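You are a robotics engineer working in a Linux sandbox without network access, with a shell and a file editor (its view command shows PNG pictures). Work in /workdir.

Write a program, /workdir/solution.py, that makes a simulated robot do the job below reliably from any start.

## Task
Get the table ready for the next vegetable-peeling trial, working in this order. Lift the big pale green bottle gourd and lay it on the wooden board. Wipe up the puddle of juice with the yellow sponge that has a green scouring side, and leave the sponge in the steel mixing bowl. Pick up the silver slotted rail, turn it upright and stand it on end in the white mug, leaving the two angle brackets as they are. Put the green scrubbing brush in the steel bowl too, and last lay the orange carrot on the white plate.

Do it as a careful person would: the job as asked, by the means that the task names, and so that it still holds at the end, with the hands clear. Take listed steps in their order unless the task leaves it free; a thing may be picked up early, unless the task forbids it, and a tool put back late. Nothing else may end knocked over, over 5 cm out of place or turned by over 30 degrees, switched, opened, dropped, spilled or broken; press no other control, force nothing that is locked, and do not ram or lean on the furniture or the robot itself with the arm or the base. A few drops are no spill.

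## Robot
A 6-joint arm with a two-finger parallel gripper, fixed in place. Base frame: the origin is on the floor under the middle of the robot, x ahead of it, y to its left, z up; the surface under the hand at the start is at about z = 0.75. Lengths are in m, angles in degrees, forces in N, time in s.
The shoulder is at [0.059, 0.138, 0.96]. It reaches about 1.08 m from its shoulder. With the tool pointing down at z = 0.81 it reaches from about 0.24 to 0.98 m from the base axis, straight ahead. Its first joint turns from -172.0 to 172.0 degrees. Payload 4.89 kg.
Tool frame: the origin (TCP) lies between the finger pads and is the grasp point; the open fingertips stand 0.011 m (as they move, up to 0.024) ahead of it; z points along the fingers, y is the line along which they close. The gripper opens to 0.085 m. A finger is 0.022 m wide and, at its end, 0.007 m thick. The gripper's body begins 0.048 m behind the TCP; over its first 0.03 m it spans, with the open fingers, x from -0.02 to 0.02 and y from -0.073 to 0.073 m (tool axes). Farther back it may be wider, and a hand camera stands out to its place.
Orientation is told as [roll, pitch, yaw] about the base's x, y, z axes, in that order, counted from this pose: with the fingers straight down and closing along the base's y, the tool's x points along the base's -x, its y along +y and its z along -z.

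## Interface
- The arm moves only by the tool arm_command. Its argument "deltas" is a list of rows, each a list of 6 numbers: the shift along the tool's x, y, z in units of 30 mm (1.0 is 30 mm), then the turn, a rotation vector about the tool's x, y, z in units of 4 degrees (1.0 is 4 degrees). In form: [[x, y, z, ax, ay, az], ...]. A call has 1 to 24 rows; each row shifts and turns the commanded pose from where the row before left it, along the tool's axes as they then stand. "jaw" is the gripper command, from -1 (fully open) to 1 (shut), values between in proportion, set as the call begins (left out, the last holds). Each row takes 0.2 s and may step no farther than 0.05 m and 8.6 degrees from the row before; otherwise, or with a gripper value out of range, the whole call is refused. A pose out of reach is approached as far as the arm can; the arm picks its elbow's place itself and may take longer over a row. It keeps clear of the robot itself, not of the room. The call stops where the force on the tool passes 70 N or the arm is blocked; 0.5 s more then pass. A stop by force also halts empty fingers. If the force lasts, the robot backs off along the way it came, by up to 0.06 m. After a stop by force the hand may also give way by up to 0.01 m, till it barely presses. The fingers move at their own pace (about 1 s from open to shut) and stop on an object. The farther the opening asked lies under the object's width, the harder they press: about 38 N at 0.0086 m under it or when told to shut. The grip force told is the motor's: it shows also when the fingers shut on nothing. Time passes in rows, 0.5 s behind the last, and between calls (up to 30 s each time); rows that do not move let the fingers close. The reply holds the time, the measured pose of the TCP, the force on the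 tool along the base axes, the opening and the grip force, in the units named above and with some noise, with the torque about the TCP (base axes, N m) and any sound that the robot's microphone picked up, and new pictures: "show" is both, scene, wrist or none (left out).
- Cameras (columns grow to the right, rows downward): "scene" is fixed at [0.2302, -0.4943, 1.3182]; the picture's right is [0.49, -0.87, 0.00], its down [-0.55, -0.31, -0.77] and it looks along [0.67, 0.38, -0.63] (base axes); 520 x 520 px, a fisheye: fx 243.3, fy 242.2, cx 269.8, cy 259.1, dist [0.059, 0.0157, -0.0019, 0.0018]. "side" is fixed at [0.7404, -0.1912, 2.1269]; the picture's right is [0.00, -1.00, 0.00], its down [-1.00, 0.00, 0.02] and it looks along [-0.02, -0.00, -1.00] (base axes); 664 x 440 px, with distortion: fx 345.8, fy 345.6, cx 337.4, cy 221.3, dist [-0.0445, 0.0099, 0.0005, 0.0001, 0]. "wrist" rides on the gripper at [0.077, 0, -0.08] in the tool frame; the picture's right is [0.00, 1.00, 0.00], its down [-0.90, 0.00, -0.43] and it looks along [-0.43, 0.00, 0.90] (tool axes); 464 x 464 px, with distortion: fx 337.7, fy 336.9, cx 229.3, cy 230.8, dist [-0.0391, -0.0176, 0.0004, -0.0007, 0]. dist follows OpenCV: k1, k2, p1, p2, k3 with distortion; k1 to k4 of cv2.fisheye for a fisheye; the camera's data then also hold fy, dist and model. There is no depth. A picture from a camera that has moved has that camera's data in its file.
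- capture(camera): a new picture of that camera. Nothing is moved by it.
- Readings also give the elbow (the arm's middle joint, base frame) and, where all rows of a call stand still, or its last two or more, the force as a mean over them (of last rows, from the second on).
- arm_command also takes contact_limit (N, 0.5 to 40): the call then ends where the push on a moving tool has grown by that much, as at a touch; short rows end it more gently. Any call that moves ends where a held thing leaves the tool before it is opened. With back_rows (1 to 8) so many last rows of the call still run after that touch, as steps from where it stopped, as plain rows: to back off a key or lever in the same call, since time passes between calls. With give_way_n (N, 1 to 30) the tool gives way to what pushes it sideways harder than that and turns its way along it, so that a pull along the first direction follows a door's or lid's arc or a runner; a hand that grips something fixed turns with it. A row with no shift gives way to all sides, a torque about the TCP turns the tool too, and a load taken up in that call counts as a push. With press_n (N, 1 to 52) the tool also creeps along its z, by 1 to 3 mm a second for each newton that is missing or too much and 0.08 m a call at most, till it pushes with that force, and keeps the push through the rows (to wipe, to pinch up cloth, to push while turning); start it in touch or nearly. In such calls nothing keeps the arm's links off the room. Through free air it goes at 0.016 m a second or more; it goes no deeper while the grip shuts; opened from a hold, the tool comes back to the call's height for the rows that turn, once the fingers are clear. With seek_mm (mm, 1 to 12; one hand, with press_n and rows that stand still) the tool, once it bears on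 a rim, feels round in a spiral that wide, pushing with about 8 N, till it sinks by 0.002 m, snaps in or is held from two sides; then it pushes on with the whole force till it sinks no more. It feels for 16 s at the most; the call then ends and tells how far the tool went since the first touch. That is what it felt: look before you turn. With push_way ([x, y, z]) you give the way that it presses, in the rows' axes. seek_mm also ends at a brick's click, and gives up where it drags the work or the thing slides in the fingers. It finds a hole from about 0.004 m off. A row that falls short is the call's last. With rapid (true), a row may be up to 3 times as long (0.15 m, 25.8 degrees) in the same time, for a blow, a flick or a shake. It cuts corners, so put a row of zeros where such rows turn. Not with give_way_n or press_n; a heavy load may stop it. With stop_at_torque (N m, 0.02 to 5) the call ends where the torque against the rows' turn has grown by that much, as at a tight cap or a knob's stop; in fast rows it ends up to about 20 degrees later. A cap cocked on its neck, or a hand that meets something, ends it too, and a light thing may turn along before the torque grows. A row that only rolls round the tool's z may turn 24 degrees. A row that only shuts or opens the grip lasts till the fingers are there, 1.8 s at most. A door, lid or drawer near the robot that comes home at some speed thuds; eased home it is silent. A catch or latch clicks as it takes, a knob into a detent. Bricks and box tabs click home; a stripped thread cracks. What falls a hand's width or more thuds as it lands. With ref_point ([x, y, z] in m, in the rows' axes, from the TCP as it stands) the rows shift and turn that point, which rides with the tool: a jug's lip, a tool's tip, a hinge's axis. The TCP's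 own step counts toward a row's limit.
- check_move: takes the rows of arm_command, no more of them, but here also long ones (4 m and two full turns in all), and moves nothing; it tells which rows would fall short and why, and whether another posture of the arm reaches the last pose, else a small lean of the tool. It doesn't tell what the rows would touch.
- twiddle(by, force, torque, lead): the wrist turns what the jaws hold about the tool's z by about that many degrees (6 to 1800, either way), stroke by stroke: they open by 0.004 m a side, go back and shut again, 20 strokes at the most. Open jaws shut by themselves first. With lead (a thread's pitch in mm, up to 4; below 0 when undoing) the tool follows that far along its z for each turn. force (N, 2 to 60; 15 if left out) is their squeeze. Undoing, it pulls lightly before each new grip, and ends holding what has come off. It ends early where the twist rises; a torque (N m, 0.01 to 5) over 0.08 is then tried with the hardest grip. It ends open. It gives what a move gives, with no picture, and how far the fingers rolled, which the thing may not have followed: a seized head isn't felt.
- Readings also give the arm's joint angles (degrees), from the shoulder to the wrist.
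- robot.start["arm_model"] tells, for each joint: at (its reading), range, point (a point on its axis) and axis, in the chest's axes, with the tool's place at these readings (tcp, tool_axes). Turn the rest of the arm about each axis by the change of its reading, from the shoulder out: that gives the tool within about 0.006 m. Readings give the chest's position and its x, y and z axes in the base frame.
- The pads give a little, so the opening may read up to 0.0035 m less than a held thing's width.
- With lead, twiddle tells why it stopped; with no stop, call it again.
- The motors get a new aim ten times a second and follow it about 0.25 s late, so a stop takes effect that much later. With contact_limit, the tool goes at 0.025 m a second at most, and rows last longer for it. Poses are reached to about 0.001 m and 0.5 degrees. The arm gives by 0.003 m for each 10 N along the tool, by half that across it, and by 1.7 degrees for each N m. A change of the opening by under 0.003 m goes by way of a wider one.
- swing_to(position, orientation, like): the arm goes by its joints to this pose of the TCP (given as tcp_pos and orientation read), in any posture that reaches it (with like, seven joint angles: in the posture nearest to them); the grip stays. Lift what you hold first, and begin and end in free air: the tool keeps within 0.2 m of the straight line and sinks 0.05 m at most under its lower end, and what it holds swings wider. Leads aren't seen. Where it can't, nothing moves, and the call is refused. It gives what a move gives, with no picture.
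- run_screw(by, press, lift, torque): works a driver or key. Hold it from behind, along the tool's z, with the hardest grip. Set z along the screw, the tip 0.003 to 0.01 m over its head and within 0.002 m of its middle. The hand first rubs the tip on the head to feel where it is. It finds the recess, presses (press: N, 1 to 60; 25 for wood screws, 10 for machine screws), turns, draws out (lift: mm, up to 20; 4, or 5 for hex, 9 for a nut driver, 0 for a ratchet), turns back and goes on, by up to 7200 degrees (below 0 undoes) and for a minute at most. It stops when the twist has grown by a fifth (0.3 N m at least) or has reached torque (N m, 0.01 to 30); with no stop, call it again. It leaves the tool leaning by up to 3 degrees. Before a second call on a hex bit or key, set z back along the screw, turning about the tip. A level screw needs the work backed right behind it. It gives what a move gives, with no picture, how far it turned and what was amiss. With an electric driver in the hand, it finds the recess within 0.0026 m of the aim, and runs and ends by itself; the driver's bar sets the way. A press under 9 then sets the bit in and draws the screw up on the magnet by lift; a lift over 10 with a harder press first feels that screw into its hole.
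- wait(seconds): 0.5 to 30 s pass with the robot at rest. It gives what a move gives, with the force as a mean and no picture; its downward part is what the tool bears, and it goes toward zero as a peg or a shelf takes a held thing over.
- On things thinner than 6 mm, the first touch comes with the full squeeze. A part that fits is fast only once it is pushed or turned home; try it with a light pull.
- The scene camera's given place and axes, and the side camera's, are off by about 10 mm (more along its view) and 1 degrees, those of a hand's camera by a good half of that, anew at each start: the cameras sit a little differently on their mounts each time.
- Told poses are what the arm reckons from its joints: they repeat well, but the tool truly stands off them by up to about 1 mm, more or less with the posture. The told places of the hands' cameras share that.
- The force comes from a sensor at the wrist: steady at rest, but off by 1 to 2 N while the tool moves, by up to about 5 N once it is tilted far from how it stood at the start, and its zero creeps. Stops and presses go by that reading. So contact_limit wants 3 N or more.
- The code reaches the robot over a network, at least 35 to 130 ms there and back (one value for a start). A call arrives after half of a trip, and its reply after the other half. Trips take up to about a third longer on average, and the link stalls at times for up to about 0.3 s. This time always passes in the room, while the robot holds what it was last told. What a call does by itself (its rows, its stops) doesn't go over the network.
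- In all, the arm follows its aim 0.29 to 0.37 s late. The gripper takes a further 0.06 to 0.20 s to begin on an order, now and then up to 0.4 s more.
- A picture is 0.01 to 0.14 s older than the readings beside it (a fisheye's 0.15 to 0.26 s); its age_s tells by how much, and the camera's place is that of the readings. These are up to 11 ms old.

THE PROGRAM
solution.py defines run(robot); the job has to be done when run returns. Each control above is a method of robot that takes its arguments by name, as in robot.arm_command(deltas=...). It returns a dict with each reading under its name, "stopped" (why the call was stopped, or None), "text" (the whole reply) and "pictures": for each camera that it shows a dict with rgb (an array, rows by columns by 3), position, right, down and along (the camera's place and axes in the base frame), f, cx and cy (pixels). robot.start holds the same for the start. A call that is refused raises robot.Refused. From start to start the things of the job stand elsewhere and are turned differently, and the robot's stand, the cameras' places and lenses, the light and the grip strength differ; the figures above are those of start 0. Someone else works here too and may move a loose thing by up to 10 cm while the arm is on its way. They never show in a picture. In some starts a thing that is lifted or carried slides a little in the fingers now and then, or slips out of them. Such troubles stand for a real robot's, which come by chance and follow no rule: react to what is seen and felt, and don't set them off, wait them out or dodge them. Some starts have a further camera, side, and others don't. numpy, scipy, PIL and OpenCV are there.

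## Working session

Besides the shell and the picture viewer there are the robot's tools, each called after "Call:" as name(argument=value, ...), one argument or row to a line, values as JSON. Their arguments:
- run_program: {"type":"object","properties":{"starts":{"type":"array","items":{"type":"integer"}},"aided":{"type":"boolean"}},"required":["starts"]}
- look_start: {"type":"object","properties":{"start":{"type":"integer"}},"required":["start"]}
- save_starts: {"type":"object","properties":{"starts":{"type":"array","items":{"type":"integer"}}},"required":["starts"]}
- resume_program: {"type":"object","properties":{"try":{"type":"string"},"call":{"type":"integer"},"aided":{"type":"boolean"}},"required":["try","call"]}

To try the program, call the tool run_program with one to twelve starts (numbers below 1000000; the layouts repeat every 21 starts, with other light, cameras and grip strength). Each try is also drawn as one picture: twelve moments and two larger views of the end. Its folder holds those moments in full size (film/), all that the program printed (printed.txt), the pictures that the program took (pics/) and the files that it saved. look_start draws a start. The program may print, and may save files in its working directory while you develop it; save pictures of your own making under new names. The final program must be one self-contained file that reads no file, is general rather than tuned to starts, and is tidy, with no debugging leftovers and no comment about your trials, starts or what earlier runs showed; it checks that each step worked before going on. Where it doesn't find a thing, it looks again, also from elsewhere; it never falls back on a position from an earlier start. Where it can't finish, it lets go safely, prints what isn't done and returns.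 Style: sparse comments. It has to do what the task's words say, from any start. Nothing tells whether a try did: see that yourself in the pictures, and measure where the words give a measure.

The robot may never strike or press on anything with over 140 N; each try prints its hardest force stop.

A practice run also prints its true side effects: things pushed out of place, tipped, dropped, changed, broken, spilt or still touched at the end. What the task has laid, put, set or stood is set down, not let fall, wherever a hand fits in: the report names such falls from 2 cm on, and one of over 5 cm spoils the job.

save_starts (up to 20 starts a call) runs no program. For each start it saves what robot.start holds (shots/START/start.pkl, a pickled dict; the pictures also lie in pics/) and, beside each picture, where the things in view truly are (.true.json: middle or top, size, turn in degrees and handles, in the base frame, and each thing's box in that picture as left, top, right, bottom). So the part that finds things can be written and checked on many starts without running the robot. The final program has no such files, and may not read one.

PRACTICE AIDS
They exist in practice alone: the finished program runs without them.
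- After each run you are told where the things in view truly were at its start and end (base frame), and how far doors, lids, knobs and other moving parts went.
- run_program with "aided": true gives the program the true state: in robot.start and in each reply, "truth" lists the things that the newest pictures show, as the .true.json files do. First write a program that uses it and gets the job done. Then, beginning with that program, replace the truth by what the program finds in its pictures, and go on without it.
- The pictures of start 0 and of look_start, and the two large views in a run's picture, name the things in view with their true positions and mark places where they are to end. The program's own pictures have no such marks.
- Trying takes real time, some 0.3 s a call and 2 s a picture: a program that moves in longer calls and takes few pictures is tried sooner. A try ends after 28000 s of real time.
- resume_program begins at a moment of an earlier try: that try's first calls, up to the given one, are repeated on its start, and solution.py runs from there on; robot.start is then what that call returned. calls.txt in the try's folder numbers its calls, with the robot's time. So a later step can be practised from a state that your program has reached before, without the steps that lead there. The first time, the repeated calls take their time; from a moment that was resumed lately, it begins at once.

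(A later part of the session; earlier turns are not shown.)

View /workdir/dev/m.png

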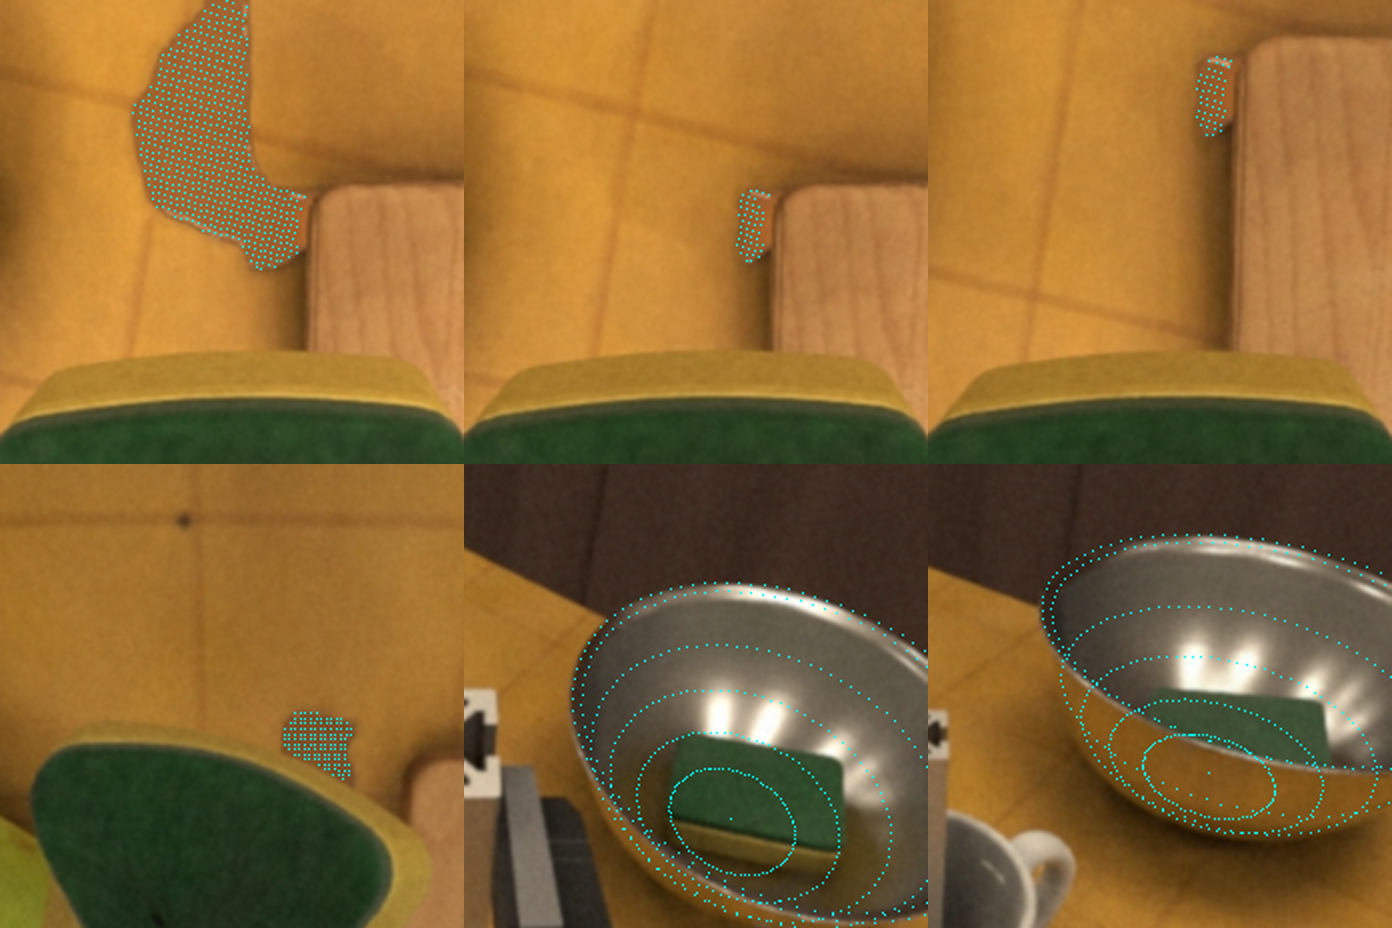

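```bash
cd /workdir; ls; ls src dev runs; cat src/a_motion.py
```

```text
dev
pics
runs
shots
solution.py
src
start0
dev:
E.pkl
R.pkl
aid.py
base.py
build.sh
cam.py
data.py
lib.py
m.png
m.py
m2.png
mont.py
scene0.png
scene1.png
scene2.png
side0.png
side1.png
t1.py
t10.py
t2.py
t3.py
t4.py
t5.py
t6.py
t7.py
t8.py
t9.py
wrist0.png
wrist1.png
wrist2.png

runs:
003_start0
004_start0
004_start1
004_start10
004_start11
004_start2
004_start3
004_start4
004_start5
004_start6
004_start7
004_start8
004_start9
005_start0
006_start0
007_start2

src:
a_motion.py
b_camera.py
c_shapes.py
import cv2
import numpy as np
from scipy import ndimage
from scipy.optimize import least_squares
from scipy.spatial.transform import Rotation

TABLE = 0.75
OPEN = 0.085
UP = np.array([0.0, 0.0, 1.0])
TOOL_DOWN = np.diag([-1.0, 1.0, -1.0])
SHOULDER = np.array([0.06, 0.0, 0.96])
UPPER_ARM, FOREARM, WRIST_SIDE, WRIST_AHEAD, HAND = 0.425, 0.392, 0.134, 0.1, 0.242
JOINT_LOW = np.array([-165.0, -85.0, 10.0, -55.0, 14.0, -170.0])
JOINT_HIGH = np.array([165.0, 105.0, 160.0, 265.0, 150.0, 170.0])
LENS = np.array([0.077, 0.0, -0.08])
GAZE = np.array([-0.429, 0.0, 0.903])


class Trouble(Exception):
    pass


# ---------------------------------------------------------------- geometry

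def unit(v):
    return np.asarray(v, float) / np.linalg.norm(v)


def heading(degrees):
    return np.array([np.cos(np.radians(degrees)), np.sin(np.radians(degrees)), 0.0])


def bearing(v):
    return float(np.degrees(np.arctan2(v[1], v[0])))


def wrap(degrees, period=360.0):
    return (degrees + period / 2) % period - period / 2


def at_height(p, z):
    return np.array([p[0], p[1], z])


def flat_distance(a, b):
    return float(np.hypot(a[0] - b[0], a[1] - b[1]))


def turn(axis, degrees):
    return Rotation.from_rotvec(unit(axis) * np.radians(degrees)).as_matrix()


def angle_between(a, b):
    return float(np.degrees(Rotation.from_matrix(a.T @ b).magnitude()))


def tool_axes(yaw, lean=0.0, toward=None):
    """Fingers down with the camera looking along yaw, then leant so that they point toward a bearing."""
    toward = yaw if toward is None else toward
    return turn(heading(toward - 90), lean) @ turn(UP, yaw) @ TOOL_DOWN


def fingertip(width):
    return 0.024 - 0.013 * (width / OPEN) ** 3


def joints_for(p, axes):
    """Elbow-up joint angles for a tool pose, or None where it is not comfortably in reach."""
    centre = p - HAND * axes[:, 2] - SHOULDER
    radius = np.hypot(centre[0], centre[1])
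    if radius < WRIST_SIDE + 0.05:
        return None
    pan = bearing(centre) - np.degrees(np.arcsin(WRIST_SIDE / radius))
    out, side = heading(pan), heading(pan + 90)
    bend = np.degrees(np.arccos(np.clip(axes[:, 2] @ side, -1, 1)))
    if not JOINT_LOW[4] < bend < JOINT_HIGH[4]:
        return None
    link = unit(np.cross(axes[:, 2], side))
    x, z = (centre - WRIST_AHEAD * link) @ out, (centre - WRIST_AHEAD * link)[2]
    cosine = (x * x + z * z - UPPER_ARM ** 2 - FOREARM ** 2) / (2 * UPPER_ARM * FOREARM)
    if abs(cosine) >= 1:
        return None
    elbow = np.arccos(cosine)
    lift = np.arctan2(x, z) - np.arctan2(FOREARM * np.sin(elbow), UPPER_ARM + FOREARM * cosine)
    pitch = lift + elbow + np.arctan2(link[2], link @ out)
    spin = np.arctan2(link @ axes[:, 1], -link @ axes[:, 0])
    q = np.array([pan, np.degrees(lift), np.degrees(elbow), np.degrees(pitch), bend, np.degrees(spin)])
    return q if np.all((q > JOINT_LOW) & (q < JOINT_HIGH)) else None


def arm_frames(q):
    """Tool place and axes for joint angles, with the wrist's three joint centres."""
    lift, elbow, pitch, bend, spin = np.radians(q[1:])
    out, side = heading(q[0]), heading(q[0] + 90)
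    first = SHOULDER + UPPER_ARM * (np.sin(lift) * out + np.cos(lift) * UP)
    first = first + FOREARM * (np.sin(lift + elbow) * out + np.cos(lift + elbow) * UP)
    link = np.cos(lift + elbow - pitch) * out - np.sin(lift + elbow - pitch) * UP
    second = first + WRIST_SIDE * side
    third = second + WRIST_AHEAD * link
    z = np.cos(bend) * side + np.sin(bend) * np.cross(side, link)
    x = -np.cos(spin) * link - np.sin(spin) * np.cross(z, link)
    return third + HAND * z, np.column_stack([x, np.cross(z, x), z]), (first, second, third)


def straight_path(p0, axes0, p1, axes1):
    swing = Rotation.from_matrix(axes0.T @ axes1).as_rotvec()
    return lambda s: (p0 + s * (p1 - p0), axes0 @ Rotation.from_rotvec(s * swing).as_matrix())


def joint_path(q0, q1):
    return lambda s: arm_frames(q0 + s * (q1 - q0))[:2]


# ---------------------------------------------------------------- moving

class Arm:
    def __init__(self, robot):
        self.robot = robot
        self.read(robot.start)

    def read(self, reply):
        self.reply = reply
        self.p = np.array(reply["tcp_pos"], float)
        self.axes = Rotation.from_euler("xyz", reply["orientation"], degrees=True).as_matrix() @ TOOL_DOWN
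        self.q = np.delete(np.array(reply["joint angles"], float), 2)
        self.force = np.array(reply["contact_force"], float)
        self.moment = np.array(reply["moment"], float)
        self.width = reply["width"]
        return reply["stopped"]

    def send(self, rows, **options):
        rows = [[float(v) for v in row] for row in rows]
        return self.read(self.robot.arm_command(deltas=rows, **options))

    def rows_through(self, poses):
        rows, (p, axes) = [], poses[0]
        for p_next, axes_next in poses[1:]:
            swing = Rotation.from_matrix(axes.T @ axes_next).as_rotvec(degrees=True)
            rows.append([*(axes.T @ (p_next - p) / 0.03), *(swing / 4)])
            p, axes = p_next, axes_next
        return rows

    def follow(self, path, speed=0.22, **options):
        """Runs a path of tool poses with gentle starts and stops; returns why it stopped early, if it did."""
        marks = np.linspace(0, 1, 25)
        poses = [path(s) for s in marks]
        cost = [max(np.linalg.norm(b[0] - a[0]), angle_between(a[1], b[1]) * 0.006) + 1e-7
                for a, b in zip(poses, poses[1:])]
        done = np.concatenate([[0], np.cumsum(cost)])
        steps = done[-1] / (0.2 * speed)
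        calls = int(np.ceil(steps / 21))
        count = int(np.ceil(steps / calls))
        pace = np.array([0.3, 0.7] + [1.0] * (count - 2) + [0.7, 0.3] if count > 1 else [1.0])
        for call in range(calls):
            share = (call + np.concatenate([[0], np.cumsum(pace)]) / pace.sum()) / calls
            poses = [path(s) for s in np.interp(share * done[-1], done, marks)]
            stopped = self.send(self.rows_through(poses), **options)
            if stopped:
                return stopped
        return None

    def move(self, p, axes=None, speed=0.15, **options):
        axes = self.axes if axes is None else axes
        return self.follow(straight_path(self.p, self.axes, np.asarray(p, float), axes), speed, **options)

    def swing(self, p, axes, speed=0.22):
        q = joints_for(p, axes)
        if q is None:
            raise Trouble("a pose is out of reach")
        stopped = self.follow(joint_path(self.q, q), speed)
        return stopped or self.settle(p, axes)

    def settle(self, p, axes, within=0.003):
        if np.linalg.norm(p - self.p) > within or angle_between(axes, self.axes) > within * 400:
            return self.move(p, axes)
        return None

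    def jaw(self, width):
        self.send([[0] * 6], jaw=float(np.clip(1 - 2 * width / OPEN, -1, 1)))

    def rest(self, seconds=0.5):
        self.read(self.robot.wait(seconds=seconds))
```

```bash
cd /workdir; cat src/b_camera.py src/c_shapes.py
```

```text
# ---------------------------------------------------------------- seeing

def disc(radius):
    return cv2.getStructuringElement(cv2.MORPH_ELLIPSE, (2 * radius + 1, 2 * radius + 1))


def grow(mask, radius):
    work = cv2.dilate if radius > 0 else cv2.erode
    return work(mask.astype(np.uint8), disc(abs(radius))).astype(bool)


def blur(image, sigma):
    return cv2.GaussianBlur(image.astype(np.float32), (0, 0), sigma)


def blobs(mask, least):
    count, labels, stats, _ = cv2.connectedComponentsWithStats(mask.astype(np.uint8))
    order = sorted(range(1, count), key=lambda k: -stats[k, cv2.CC_STAT_AREA])
    return [labels == k for k in order if stats[k, cv2.CC_STAT_AREA] >= least]


def outline(mask):
    contours, _ = cv2.findContours(mask.astype(np.uint8), cv2.RETR_EXTERNAL, cv2.CHAIN_APPROX_NONE)
    return max(contours, key=len)[:, 0].astype(float)


def sample(image, pixels):
    pixels = np.asarray(pixels, np.float32)
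    table = pixels.reshape(-1, pixels.shape[-2] if pixels.ndim > 1 else 1, 2)
    return cv2.remap(image.astype(np.float32), table, None, cv2.INTER_LINEAR).reshape(pixels.shape[:-1])


def grid(centre, half, step, z):
    x, y = (np.arange(-h, h + step / 2, step) for h in np.broadcast_to(half, 2))
    x, y = np.meshgrid(centre[0] + x, centre[1] + y, indexing="ij")
    return np.dstack([x, y, np.full_like(x, z)])


class Mount:
    """What is learnt about the hand camera: its offset from the told pose, and the table's colour in it."""

    def __init__(self):
        self.error = np.zeros(6)
        self.known = False
        self.table_colour = None


class View:
    def __init__(self, picture, mount, tcp, axes, width):
        self.mount, self.tcp, self.tool, self.width = mount, tcp, axes, width
        self.told_place = np.array(picture["position"], float)
        self.told_axes = np.column_stack([picture["right"], picture["down"], picture["along"]])
        self.focus = np.array([picture["f"], picture.get("fy", picture["f"])])
        self.middle = np.array([picture["cx"], picture["cy"]])
        self.dist = np.array(picture.get("dist", np.zeros(5)), float)
        self.rgb = blur(picture["rgb"], 0.7)
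        self.shape = self.rgb.shape[:2]
        self.read_colours()

    @property
    def place(self):
        return self.told_place + self.told_axes @ self.mount.error[:3]

    @property
    def axes(self):
        return self.told_axes @ Rotation.from_rotvec(self.mount.error[3:]).as_matrix()

    def bent(self, x, y):
        k1, k2, p1, p2, k3 = self.dist
        r2 = np.minimum(x * x + y * y, 2.0)
        gain = 1 + r2 * (k1 + r2 * (k2 + r2 * k3))
        return np.stack([x * gain + 2 * p1 * x * y + p2 * (r2 + 2 * x * x),
                         y * gain + 2 * p2 * x * y + p1 * (r2 + 2 * y * y)], -1)

    def pixels(self, points):
        local = (np.asarray(points, float) - self.place) @ self.axes
        depth = np.maximum(local[..., 2], 1e-3)
        flat = np.clip(local[..., :2] / depth[..., None], -3, 3)
        return self.bent(flat[..., 0], flat[..., 1]) * self.focus + self.middle

    def rays(self, pixels):
        seen = (np.asarray(pixels, float) - self.middle) / self.focus
        flat = seen
        for _ in range(6):
            flat = flat + seen - self.bent(flat[..., 0], flat[..., 1])
        return np.concatenate([flat, np.ones_like(flat[..., :1])], -1) @ self.axes.T

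    def on_plane(self, pixels, z):
        rays = self.rays(pixels)
        return self.place + rays * ((z - self.place[2]) / np.minimum(rays[..., 2], -0.02))[..., None]

    def sees(self, points):
        return sample(self.free, self.pixels(points)) > 0.99

    def fingers(self):
        mask = np.zeros(self.shape, np.uint8)
        tip = fingertip(self.width)
        spread = max(0.058 - self.width / 2, 0.03)
        for side in (-1, 1):
            for rings in (((tip, 0.0, 0.007, 0.011), (tip - 0.039, 0.0, 0.007, 0.011)),
                          ((tip - 0.008, 0.007, 0.013, 0.009), (tip - 0.04, 0.007, 0.02, 0.015)),
                          ((tip - 0.035, 0.005, 0.02, 0.019), (-0.045, 0.005 - self.width / 9, spread, 0.02))):
                corners = [[x, side * (self.width / 2 + y), z] for z, near, far, half in rings
                           for x in (-half, half) for y in (near, far)]
                pixels = self.pixels(self.tcp + np.array(corners) @ self.tool.T)
                cv2.fillConvexPoly(mask, cv2.convexHull(pixels.astype(np.int32)), 1)
        return grow(mask, 7 if self.mount.known else 26)

    def read_colours(self):
        """Redness, blueness and brightness of each pixel as logarithms, counted from those of the table."""
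        self.free = ~self.fingers()
        log = np.log(self.rgb + 6)
        colours = np.dstack([log[..., 0] - log[..., 1], log[..., 2] - log[..., 1], log[..., 1]])
        guess = self.mount.table_colour
        if guess is None:
            like = self.free & (colours[..., 0] > 0.15) & (colours[..., 0] < 0.6) & (colours[..., 1] < -0.55)
            guess = np.median(colours[like], 0) if like.sum() > 500 else np.array([0.37, -0.9, 4.8])
        for _ in range(2):
            like = self.free & np.all(np.abs(colours - guess) < [0.1, 0.2, 0.7], -1)
            if like.sum() > 4000:
                guess = np.median(colours[like], 0)
        if self.mount.table_colour is None:
            self.mount.table_colour = guess
        self.red, self.blue, self.bright = np.moveaxis(colours - guess, -1, 0).astype(np.float32)
        self.table = self.free & (np.abs(blur(self.red, 1.5)) < 0.1) & (np.abs(blur(self.blue, 1.5)) < 0.2)


def table_texture(view, points):
    pixels = view.pixels(points)
    valid = grow(sample(view.table & (view.bright > -0.6), pixels) > 0.99, -4)
    valid &= np.linalg.norm(points - view.place, axis=-1) < 0.8
    shade = sample(view.bright, pixels) * valid
    detail = blur(shade, 1) / (blur(valid, 1) + 1e-3) - blur(shade, 4) / (blur(valid, 4) + 1e-3)
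    return np.clip(detail, -0.05, 0.05) * valid, valid


def texture_shift(patch, field):
    """Offset at which a patch fits a larger field best, with a matrix that tells how sharp the fit is."""
    score = cv2.matchTemplate(field, patch, cv2.TM_CCOEFF_NORMED)
    i, j = np.unravel_index(score.argmax(), score.shape)
    if score[i, j] < 0.5 or not (0 < i < len(score) - 1 and 0 < j < len(score) - 1):
        return None
    s = score[i - 1:i + 2, j - 1:j + 2].astype(float)
    mixed = (s[0, 2] + s[2, 0] - s[0, 0] - s[2, 2]) / 4
    curve = np.array([[2 * s[1, 1] - s[0, 1] - s[2, 1], mixed], [mixed, 2 * s[1, 1] - s[1, 0] - s[1, 2]]])
    if np.linalg.eigvalsh(curve)[0] < 0.015:
        return None
    fine = np.linalg.solve(curve, [(s[2, 1] - s[0, 1]) / 2, (s[1, 2] - s[1, 0]) / 2])
    return np.array([i, j]) + fine - len(score) // 2, np.linalg.cholesky(curve)


def calibrate(mount, views):
    """Finds the camera's offset as the one under which all views agree about the table's texture."""
    step, size, count = 0.002, 22, 0
    points = grid((0.65, -0.05), (0.45, 0.7), step, TABLE)
    for reach in (14, 4):
        maps = [table_texture(view, points) for view in views]
        edge = size + reach
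        spots = [(i, j) for i in range(edge, points.shape[0] - edge, 25) for j in range(edge, points.shape[1] - edge, 25)]
        cover = [cv2.blur(valid.astype(np.float32), (2 * size + 1,) * 2) for _, valid in maps]
        pairs = []
        for a in range(len(views)):
            for b in range(a):
                found = []
                for i, j in spots:
                    if min(cover[a][i, j], cover[b][i, j]) > 0.8:
                        fit = texture_shift(maps[a][0][i - size:i + size + 1, j - size:j + size + 1],
                                            maps[b][0][i - edge:i + edge + 1, j - edge:j + edge + 1])
                        if fit:
                            found.append((points[i, j], points[i, j] + [*(fit[0] * step), 0], fit[1]))
                if found:
                    here, there, sharp = map(np.array, zip(*found))
                    pairs.append((views[a], views[a].pixels(here), views[b], views[b].pixels(there), sharp))
        count = sum(len(pair[4]) for pair in pairs)
        if count < 30:
            break

        def misfit(error):
            mount.error = error
            gaps = [np.einsum("ni,nij->nj", (a.on_plane(pa, TABLE) - b.on_plane(pb, TABLE))[:, :2], sharp).ravel()
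                    for a, pa, b, pb, sharp in pairs]
            return np.concatenate([np.concatenate(gaps) / 0.0003, error / [0.008, 0.008, 0.008, 0.015, 0.015, 0.015]])

        mount.error = least_squares(misfit, mount.error, loss="soft_l1", x_scale=0.01).x
    mount.known = count >= 30
    for view in views:
        view.read_colours()


# ---------------------------------------------------------------- the things and how they look

def ring(radius, z, x=0.0, y=0.0, count=40):
    angles = np.linspace(0, 2 * np.pi, count, endpoint=False)
    return np.column_stack([x + radius * np.cos(angles), y + radius * np.sin(angles), np.full(count, z)])


def ball(x, y, z, radius):
    return np.vstack([ring(radius * np.cos(a), z + radius * np.sin(a), x, y, 28) for a in np.radians(np.arange(-75, 76, 15))])


def slab(xs, ys, zs, corner=0.0):
    return np.vstack([ring(corner, z, x, y, 12 if corner else 1) for z in zs
                      for x in (xs[0] + corner, xs[1] - corner) for y in (ys[0] + corner, ys[1] - corner)])


def chain(balls):
    return [np.vstack([ball(*a), ball(*b)]) for a, b in zip(balls, balls[1:])]


def lime(view):
    return np.minimum(-0.2 - view.red, 0.3 - view.blue)


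def green(view):
    return np.minimum.reduce([-0.36 - view.red, view.blue - 0.08, 0.62 - view.blue])


def orange(view):
    return np.minimum(view.red - 0.25, view.bright + 1.2)


def wood(view):
    return np.minimum.reduce([view.blue - 0.2, 0.52 - view.blue, 2 * (view.red + 0.17), 4 * (0.06 - view.red), view.bright + 0.5])


def grey(view):
    return np.minimum.reduce([view.blue - 0.36, -3 * (view.red + 0.1), 3 * (view.red + 0.5)])


def white(view):
    return np.minimum(grey(view), view.bright - 0.15)


class Shape:
    """A thing as convex parts over its footing; height is the level at which its plan is matched."""

    def __init__(self, colour, parts, height, period):
        self.colour, self.parts, self.height, self.period = colour, parts, height, period
        self.reach = max(np.hypot(part[:, 0], part[:, 1]).max() for part in parts)
        self.top = max(part[:, 2].max() for part in parts)


GOURD_BALLS = np.array([[-91, 2, 49, 50.5], [-61, -2, 46.5, 50], [-31, -3, 45, 48.5], [-1, -2.6, 42, 46],
                        [29, -1.8, 41.5, 41.5], [60, -1.5, 40, 39.4], [90, 0.5, 37, 39]]) / 1000
CARROT_BALLS = np.array([[-68, 0, 16, 16], [-10, 0, 13, 13], [45, 0, 8, 8], [80, 0, 3, 3]]) / 1000
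BRUSH_PLAN = np.array([[-62, 15], [-56, 20], [20, 26], [36, 24], [50, 16], [62, 3]]) / 1000
RAIL_LENGTH, RAIL_SIDE = 0.15, 0.02
MUG_RADIUS, MUG_HEIGHT = 0.039, 0.095
BOWL_RADIUS, BOWL_HEIGHT = 0.109, 0.1
BOWL_WALL = np.array([[0, 2], [38, 2], [60, 13], [80, 33], [95, 60], [105, 97], [110, 100]]) / 1000
BOARD_HALF, BOARD_HEIGHT = np.array([0.17, 0.12]), 0.022
SPONGE_HALF, SPONGE_HEIGHT = np.array([0.0475, 0.0325]), 0.032

RAIL_BAR = slab((-0.075, 0.075), (-0.01, 0.01), (0, 0.02))
BRACKETS = [slab((-0.0385, 0.0415), sorted((side * 0.011, side * far)), (0, z))
            for side in (-1, 1) for far, z in ((0.051, 0.004), (0.015, 0.04))]
SHAPES = {
    "gourd": Shape(lime, chain(GOURD_BALLS), 0.044, 360),
    "board": Shape(wood, [slab((-0.17, 0.17), (-0.12, 0.12), (0.018, BOARD_HEIGHT), 0.012)], BOARD_HEIGHT, 180),
    "sponge": Shape(green, [slab((-0.0475, 0.0475), (-0.0325, 0.0325), (0.026, 0.031), 0.007)], 0.03, 180),
    "brush": Shape(green, [np.array([[x, side * y, z] for x, y in BRUSH_PLAN for side in (-1, 1) for z in (0.02, 0.031)]),
                           slab((-0.057, 0.044), (-0.013, 0.013), (0.03, 0.061), 0.012)], 0.035, 360),
    "carrot": Shape(orange, chain(CARROT_BALLS), 0.012, 360),
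    "plate": Shape(white, [ring(0.114, 0.024, count=72)], 0.024, 0),
    "bowl": Shape(grey, [ring(BOWL_RADIUS, BOWL_HEIGHT - 0.001, count=72)], BOWL_HEIGHT, 0),
    "mug": Shape(grey, [np.vstack([ring(MUG_RADIUS, MUG_HEIGHT), ring(MUG_RADIUS - 0.002, 0.004)])], 0.05, 0),
    "rail in brackets": Shape(grey, [RAIL_BAR] + BRACKETS, 0.012, 180),
    "brackets": Shape(grey, BRACKETS, 0.006, 180),
    "rail": Shape(grey, [RAIL_BAR], 0.012, 180),
}


class Thing:
    def __init__(self, name, p, yaw, score=0.0, seen=0.0):
        self.name, self.p, self.yaw, self.score, self.seen = name, np.array(p, float), yaw, score, seen

    def world(self, local):
        return self.p + np.asarray(local, float) @ turn(UP, self.yaw).T

    def local(self, points):
        return (np.asarray(points, float) - self.p) @ turn(UP, self.yaw)


def silhouette(view, thing, spacing=4.0):
    """Points of the thing on its outline in a view, the outline's normals there, and the parts' polygons."""
    found = []
    for part in SHAPES[thing.name].parts:
        pixels = view.pixels(thing.world(part))
        order = cv2.convexHull(pixels.astype(np.float32), returnPoints=False)[:, 0]
        corners, solid = pixels[order], part[order]
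        edges = np.roll(corners, -1, 0) - corners
        lengths = np.linalg.norm(edges, axis=1) + 1e-9
        normals = edges[:, ::-1] * [1, -1] / lengths[:, None]
        walked = np.concatenate([[0], np.cumsum(lengths)])
        stops = np.arange(0, walked[-1], spacing)
        k = np.searchsorted(walked, stops, side="right") - 1
        share = ((stops - walked[k]) / lengths[k])[:, None]
        found.append((solid[k] + share * (np.roll(solid, -1, 0) - solid)[k], corners[k] + share * edges[k], normals[k],
                      corners, normals))
    points, directions = [], []
    for index, (solid, pixels, normal, _, _) in enumerate(found):
        keep = np.ones(len(solid), bool)
        for other, (_, _, _, corners, normals) in enumerate(found):
            if other != index:
                keep &= ((pixels + 0.7 * normal) @ normals.T - (corners * normals).sum(1)).max(1) > 0
        points.append(solid[keep])
        directions.append(normal[keep])
    return np.vstack(points), np.vstack(directions), [entry[3] for entry in found]


def paint(view, polygons):
    mask = np.zeros(view.shape, np.uint8)
    for polygon in polygons:
        cv2.fillConvexPoly(mask, np.round(polygon).astype(np.int32), 1)
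    return mask.astype(bool)


def refine(view, field, thing):
    """Slides a thing until its outline lies on the edge of its colour, and scores the match."""
    shape = SHAPES[thing.name]
    metre = view.focus[0] / np.linalg.norm(thing.p - view.place)
    for reach in (0.022, 0.014, 0.008, 0.005, 0.004, None):
        points, normals, polygons = silhouette(view, thing)
        if len(points) < 12:
            return None
        pixels = view.pixels(thing.world(points))
        offsets = np.arange(-1, 1.01, 0.05) * max(3.0, (reach or 0.003) * metre)
        lines = pixels[:, None] + offsets[:, None] * normals[:, None]
        values, free = sample(field, lines), sample(view.free, lines) > 0.99
        crossing = (values[:, :-1] > 0) & (values[:, 1:] <= 0) & free[:, :-1] & free[:, 1:]
        k = np.where(crossing, np.abs(offsets[:-1]), np.inf).argmin(1)
        rows = np.arange(len(k))
        hit = crossing[rows, k]
        if hit.sum() < 10:
            return None
        if reach is None:
            break
        a, b = values[rows, k][hit], values[rows, k + 1][hit]
        gap = offsets[k][hit] + a / (a - b) * (offsets[1] - offsets[0])
        nudged = [Thing(thing.name, thing.p + shift, thing.yaw + swing)
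                  for shift, swing in (([0.001, 0, 0], 0), ([0, 0.001, 0], 0), (0, 1.0 if shape.period else 0))]
        slope = np.column_stack([((view.pixels(n.world(points)) - pixels) * normals).sum(1)[hit] for n in nudged]
                                + [np.ones(hit.sum())])
        change = np.zeros(4)
        for _ in range(3):
            weight = 1 / (1 + ((gap - slope @ change) / (0.4 * offsets[-1])) ** 2)
            change = np.linalg.solve(slope.T @ (slope * weight[:, None]) + np.diag([0.05, 0.05, 0.05, 0.3 * len(gap)]),
                                     slope.T @ (gap * weight))
        thing = Thing(thing.name, thing.p + [change[0] / 1000, change[1] / 1000, 0], thing.yaw + change[2])
    visible = free[:, len(offsets) // 2]
    inside = grow(paint(view, polygons), -2) & view.free
    if inside.sum() < 20:
        return None
    thing.seen = visible.mean()
    thing.score = hit[visible].mean() * (field[inside] > 0).mean() ** 2
    thing.colour = np.median([view.red[inside], view.blue[inside], view.bright[inside]], axis=1)
    thing.distance = np.linalg.norm(thing.p - view.place)
    return thing


def seeds(view, field, name, centre, half, base):
    """The few places and turns at which a thing's plan best matches its colour."""
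    shape, step = SHAPES[name], 0.005
    points = grid(centre, np.add(half, shape.reach), step, base + shape.height)
    pixels = view.pixels(points)
    votes = (2 * sample(field > 0, pixels) - 1) * (sample(view.free, pixels) > 0.99)
    if (votes > 0).sum() < 15:
        return []
    size = int(shape.reach / step) + 5
    yaws = np.arange(0, shape.period or 1, 15)
    scores = []
    for yaw in yaws:
        plan = np.zeros((2 * size + 1,) * 2, np.uint8)
        for part in shape.parts:
            cells = np.round((part @ turn(UP, yaw).T)[:, 1::-1] / step).astype(np.int32) + size
            cv2.fillConvexPoly(plan, cv2.convexHull(cells), 1)
        rim = grow(plan, 3) & (plan == 0)
        kernel = (plan / plan.sum() - rim / rim.sum()).astype(np.float32)
        scores.append(cv2.filter2D(votes, -1, kernel, borderType=cv2.BORDER_CONSTANT))
    best, turned = np.max(scores, 0), np.argmax(scores, 0)
    found = []
    for _ in range(4):
        i, j = np.unravel_index(best.argmax(), best.shape)
        if best[i, j] < 0.55:
            break
        for flip in (0, 180) if shape.period == 360 else (0,):
            found.append(Thing(name, at_height(points[i, j], base), float(yaws[turned[i, j]] + flip)))
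        best[np.linalg.norm(points - points[i, j], axis=-1) < max(0.04, 0.6 * shape.reach)] = 0
    return found


def spot(view, name, centre=(0.65, 0.0), half=(0.5, 0.85), base=TABLE):
    field = SHAPES[name].colour(view)
    fits = [refine(view, field, seed) for seed in seeds(view, field, name, centre, half, base)]
    return sorted((fit for fit in fits if fit), key=lambda fit: -fit.score)


def juice(view, centre, half, things):
    """Patches of juice on the table as arrays of points, largest first, and the points that were in sight."""
    points = grid(centre, half, 0.002, TABLE + 0.001)
    pixels = view.pixels(points)
    covered = np.zeros(view.shape, bool)
    for thing in things:
        covered |= grow(paint(view, shadow(view, thing)), 2)
    clear = sample(view.free & ~covered, pixels) > 0.99
    red, blue, bright = (sample(blur(layer, 1), pixels) for layer in (view.red, view.blue, view.bright))
    dry = clear & (sample(view.table, pixels) > 0.5)
    if dry.sum() < 200:
        return [], points[clear]
    tint = red + 0.25 * blue
    tint -= np.median(tint[dry])
    wet = clear & (tint > 0.07) & (red < 0.22) & (blue < 0.3) & (bright < -0.05) & (bright > -0.9)
    glint = clear & (blue > 0.22) & (red > -0.3) & (bright > -0.3)
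    wet = grow(grow(wet, -1), 1)
    wet = ndimage.binary_propagation(wet, mask=wet | (glint & grow(wet, 8)))
    return [points[ndimage.binary_fill_holes(patch)] for patch in blobs(wet, 6)], points[clear]


def shadow(view, thing):
    """Polygons that cover all that a thing hides, down to its footing."""
    parts = [np.vstack([part, part * [1, 1, 0]]) if thing.name in ("board", "sponge", "brush") else part
             for part in SHAPES[thing.name].parts]
    if thing.name == "bowl":
        parts = [np.vstack([ring(radius + 0.003, z) for radius, z in BOWL_WALL])]
    return [cv2.convexHull(view.pixels(thing.world(part)).astype(np.float32))[:, 0] for part in parts]
```

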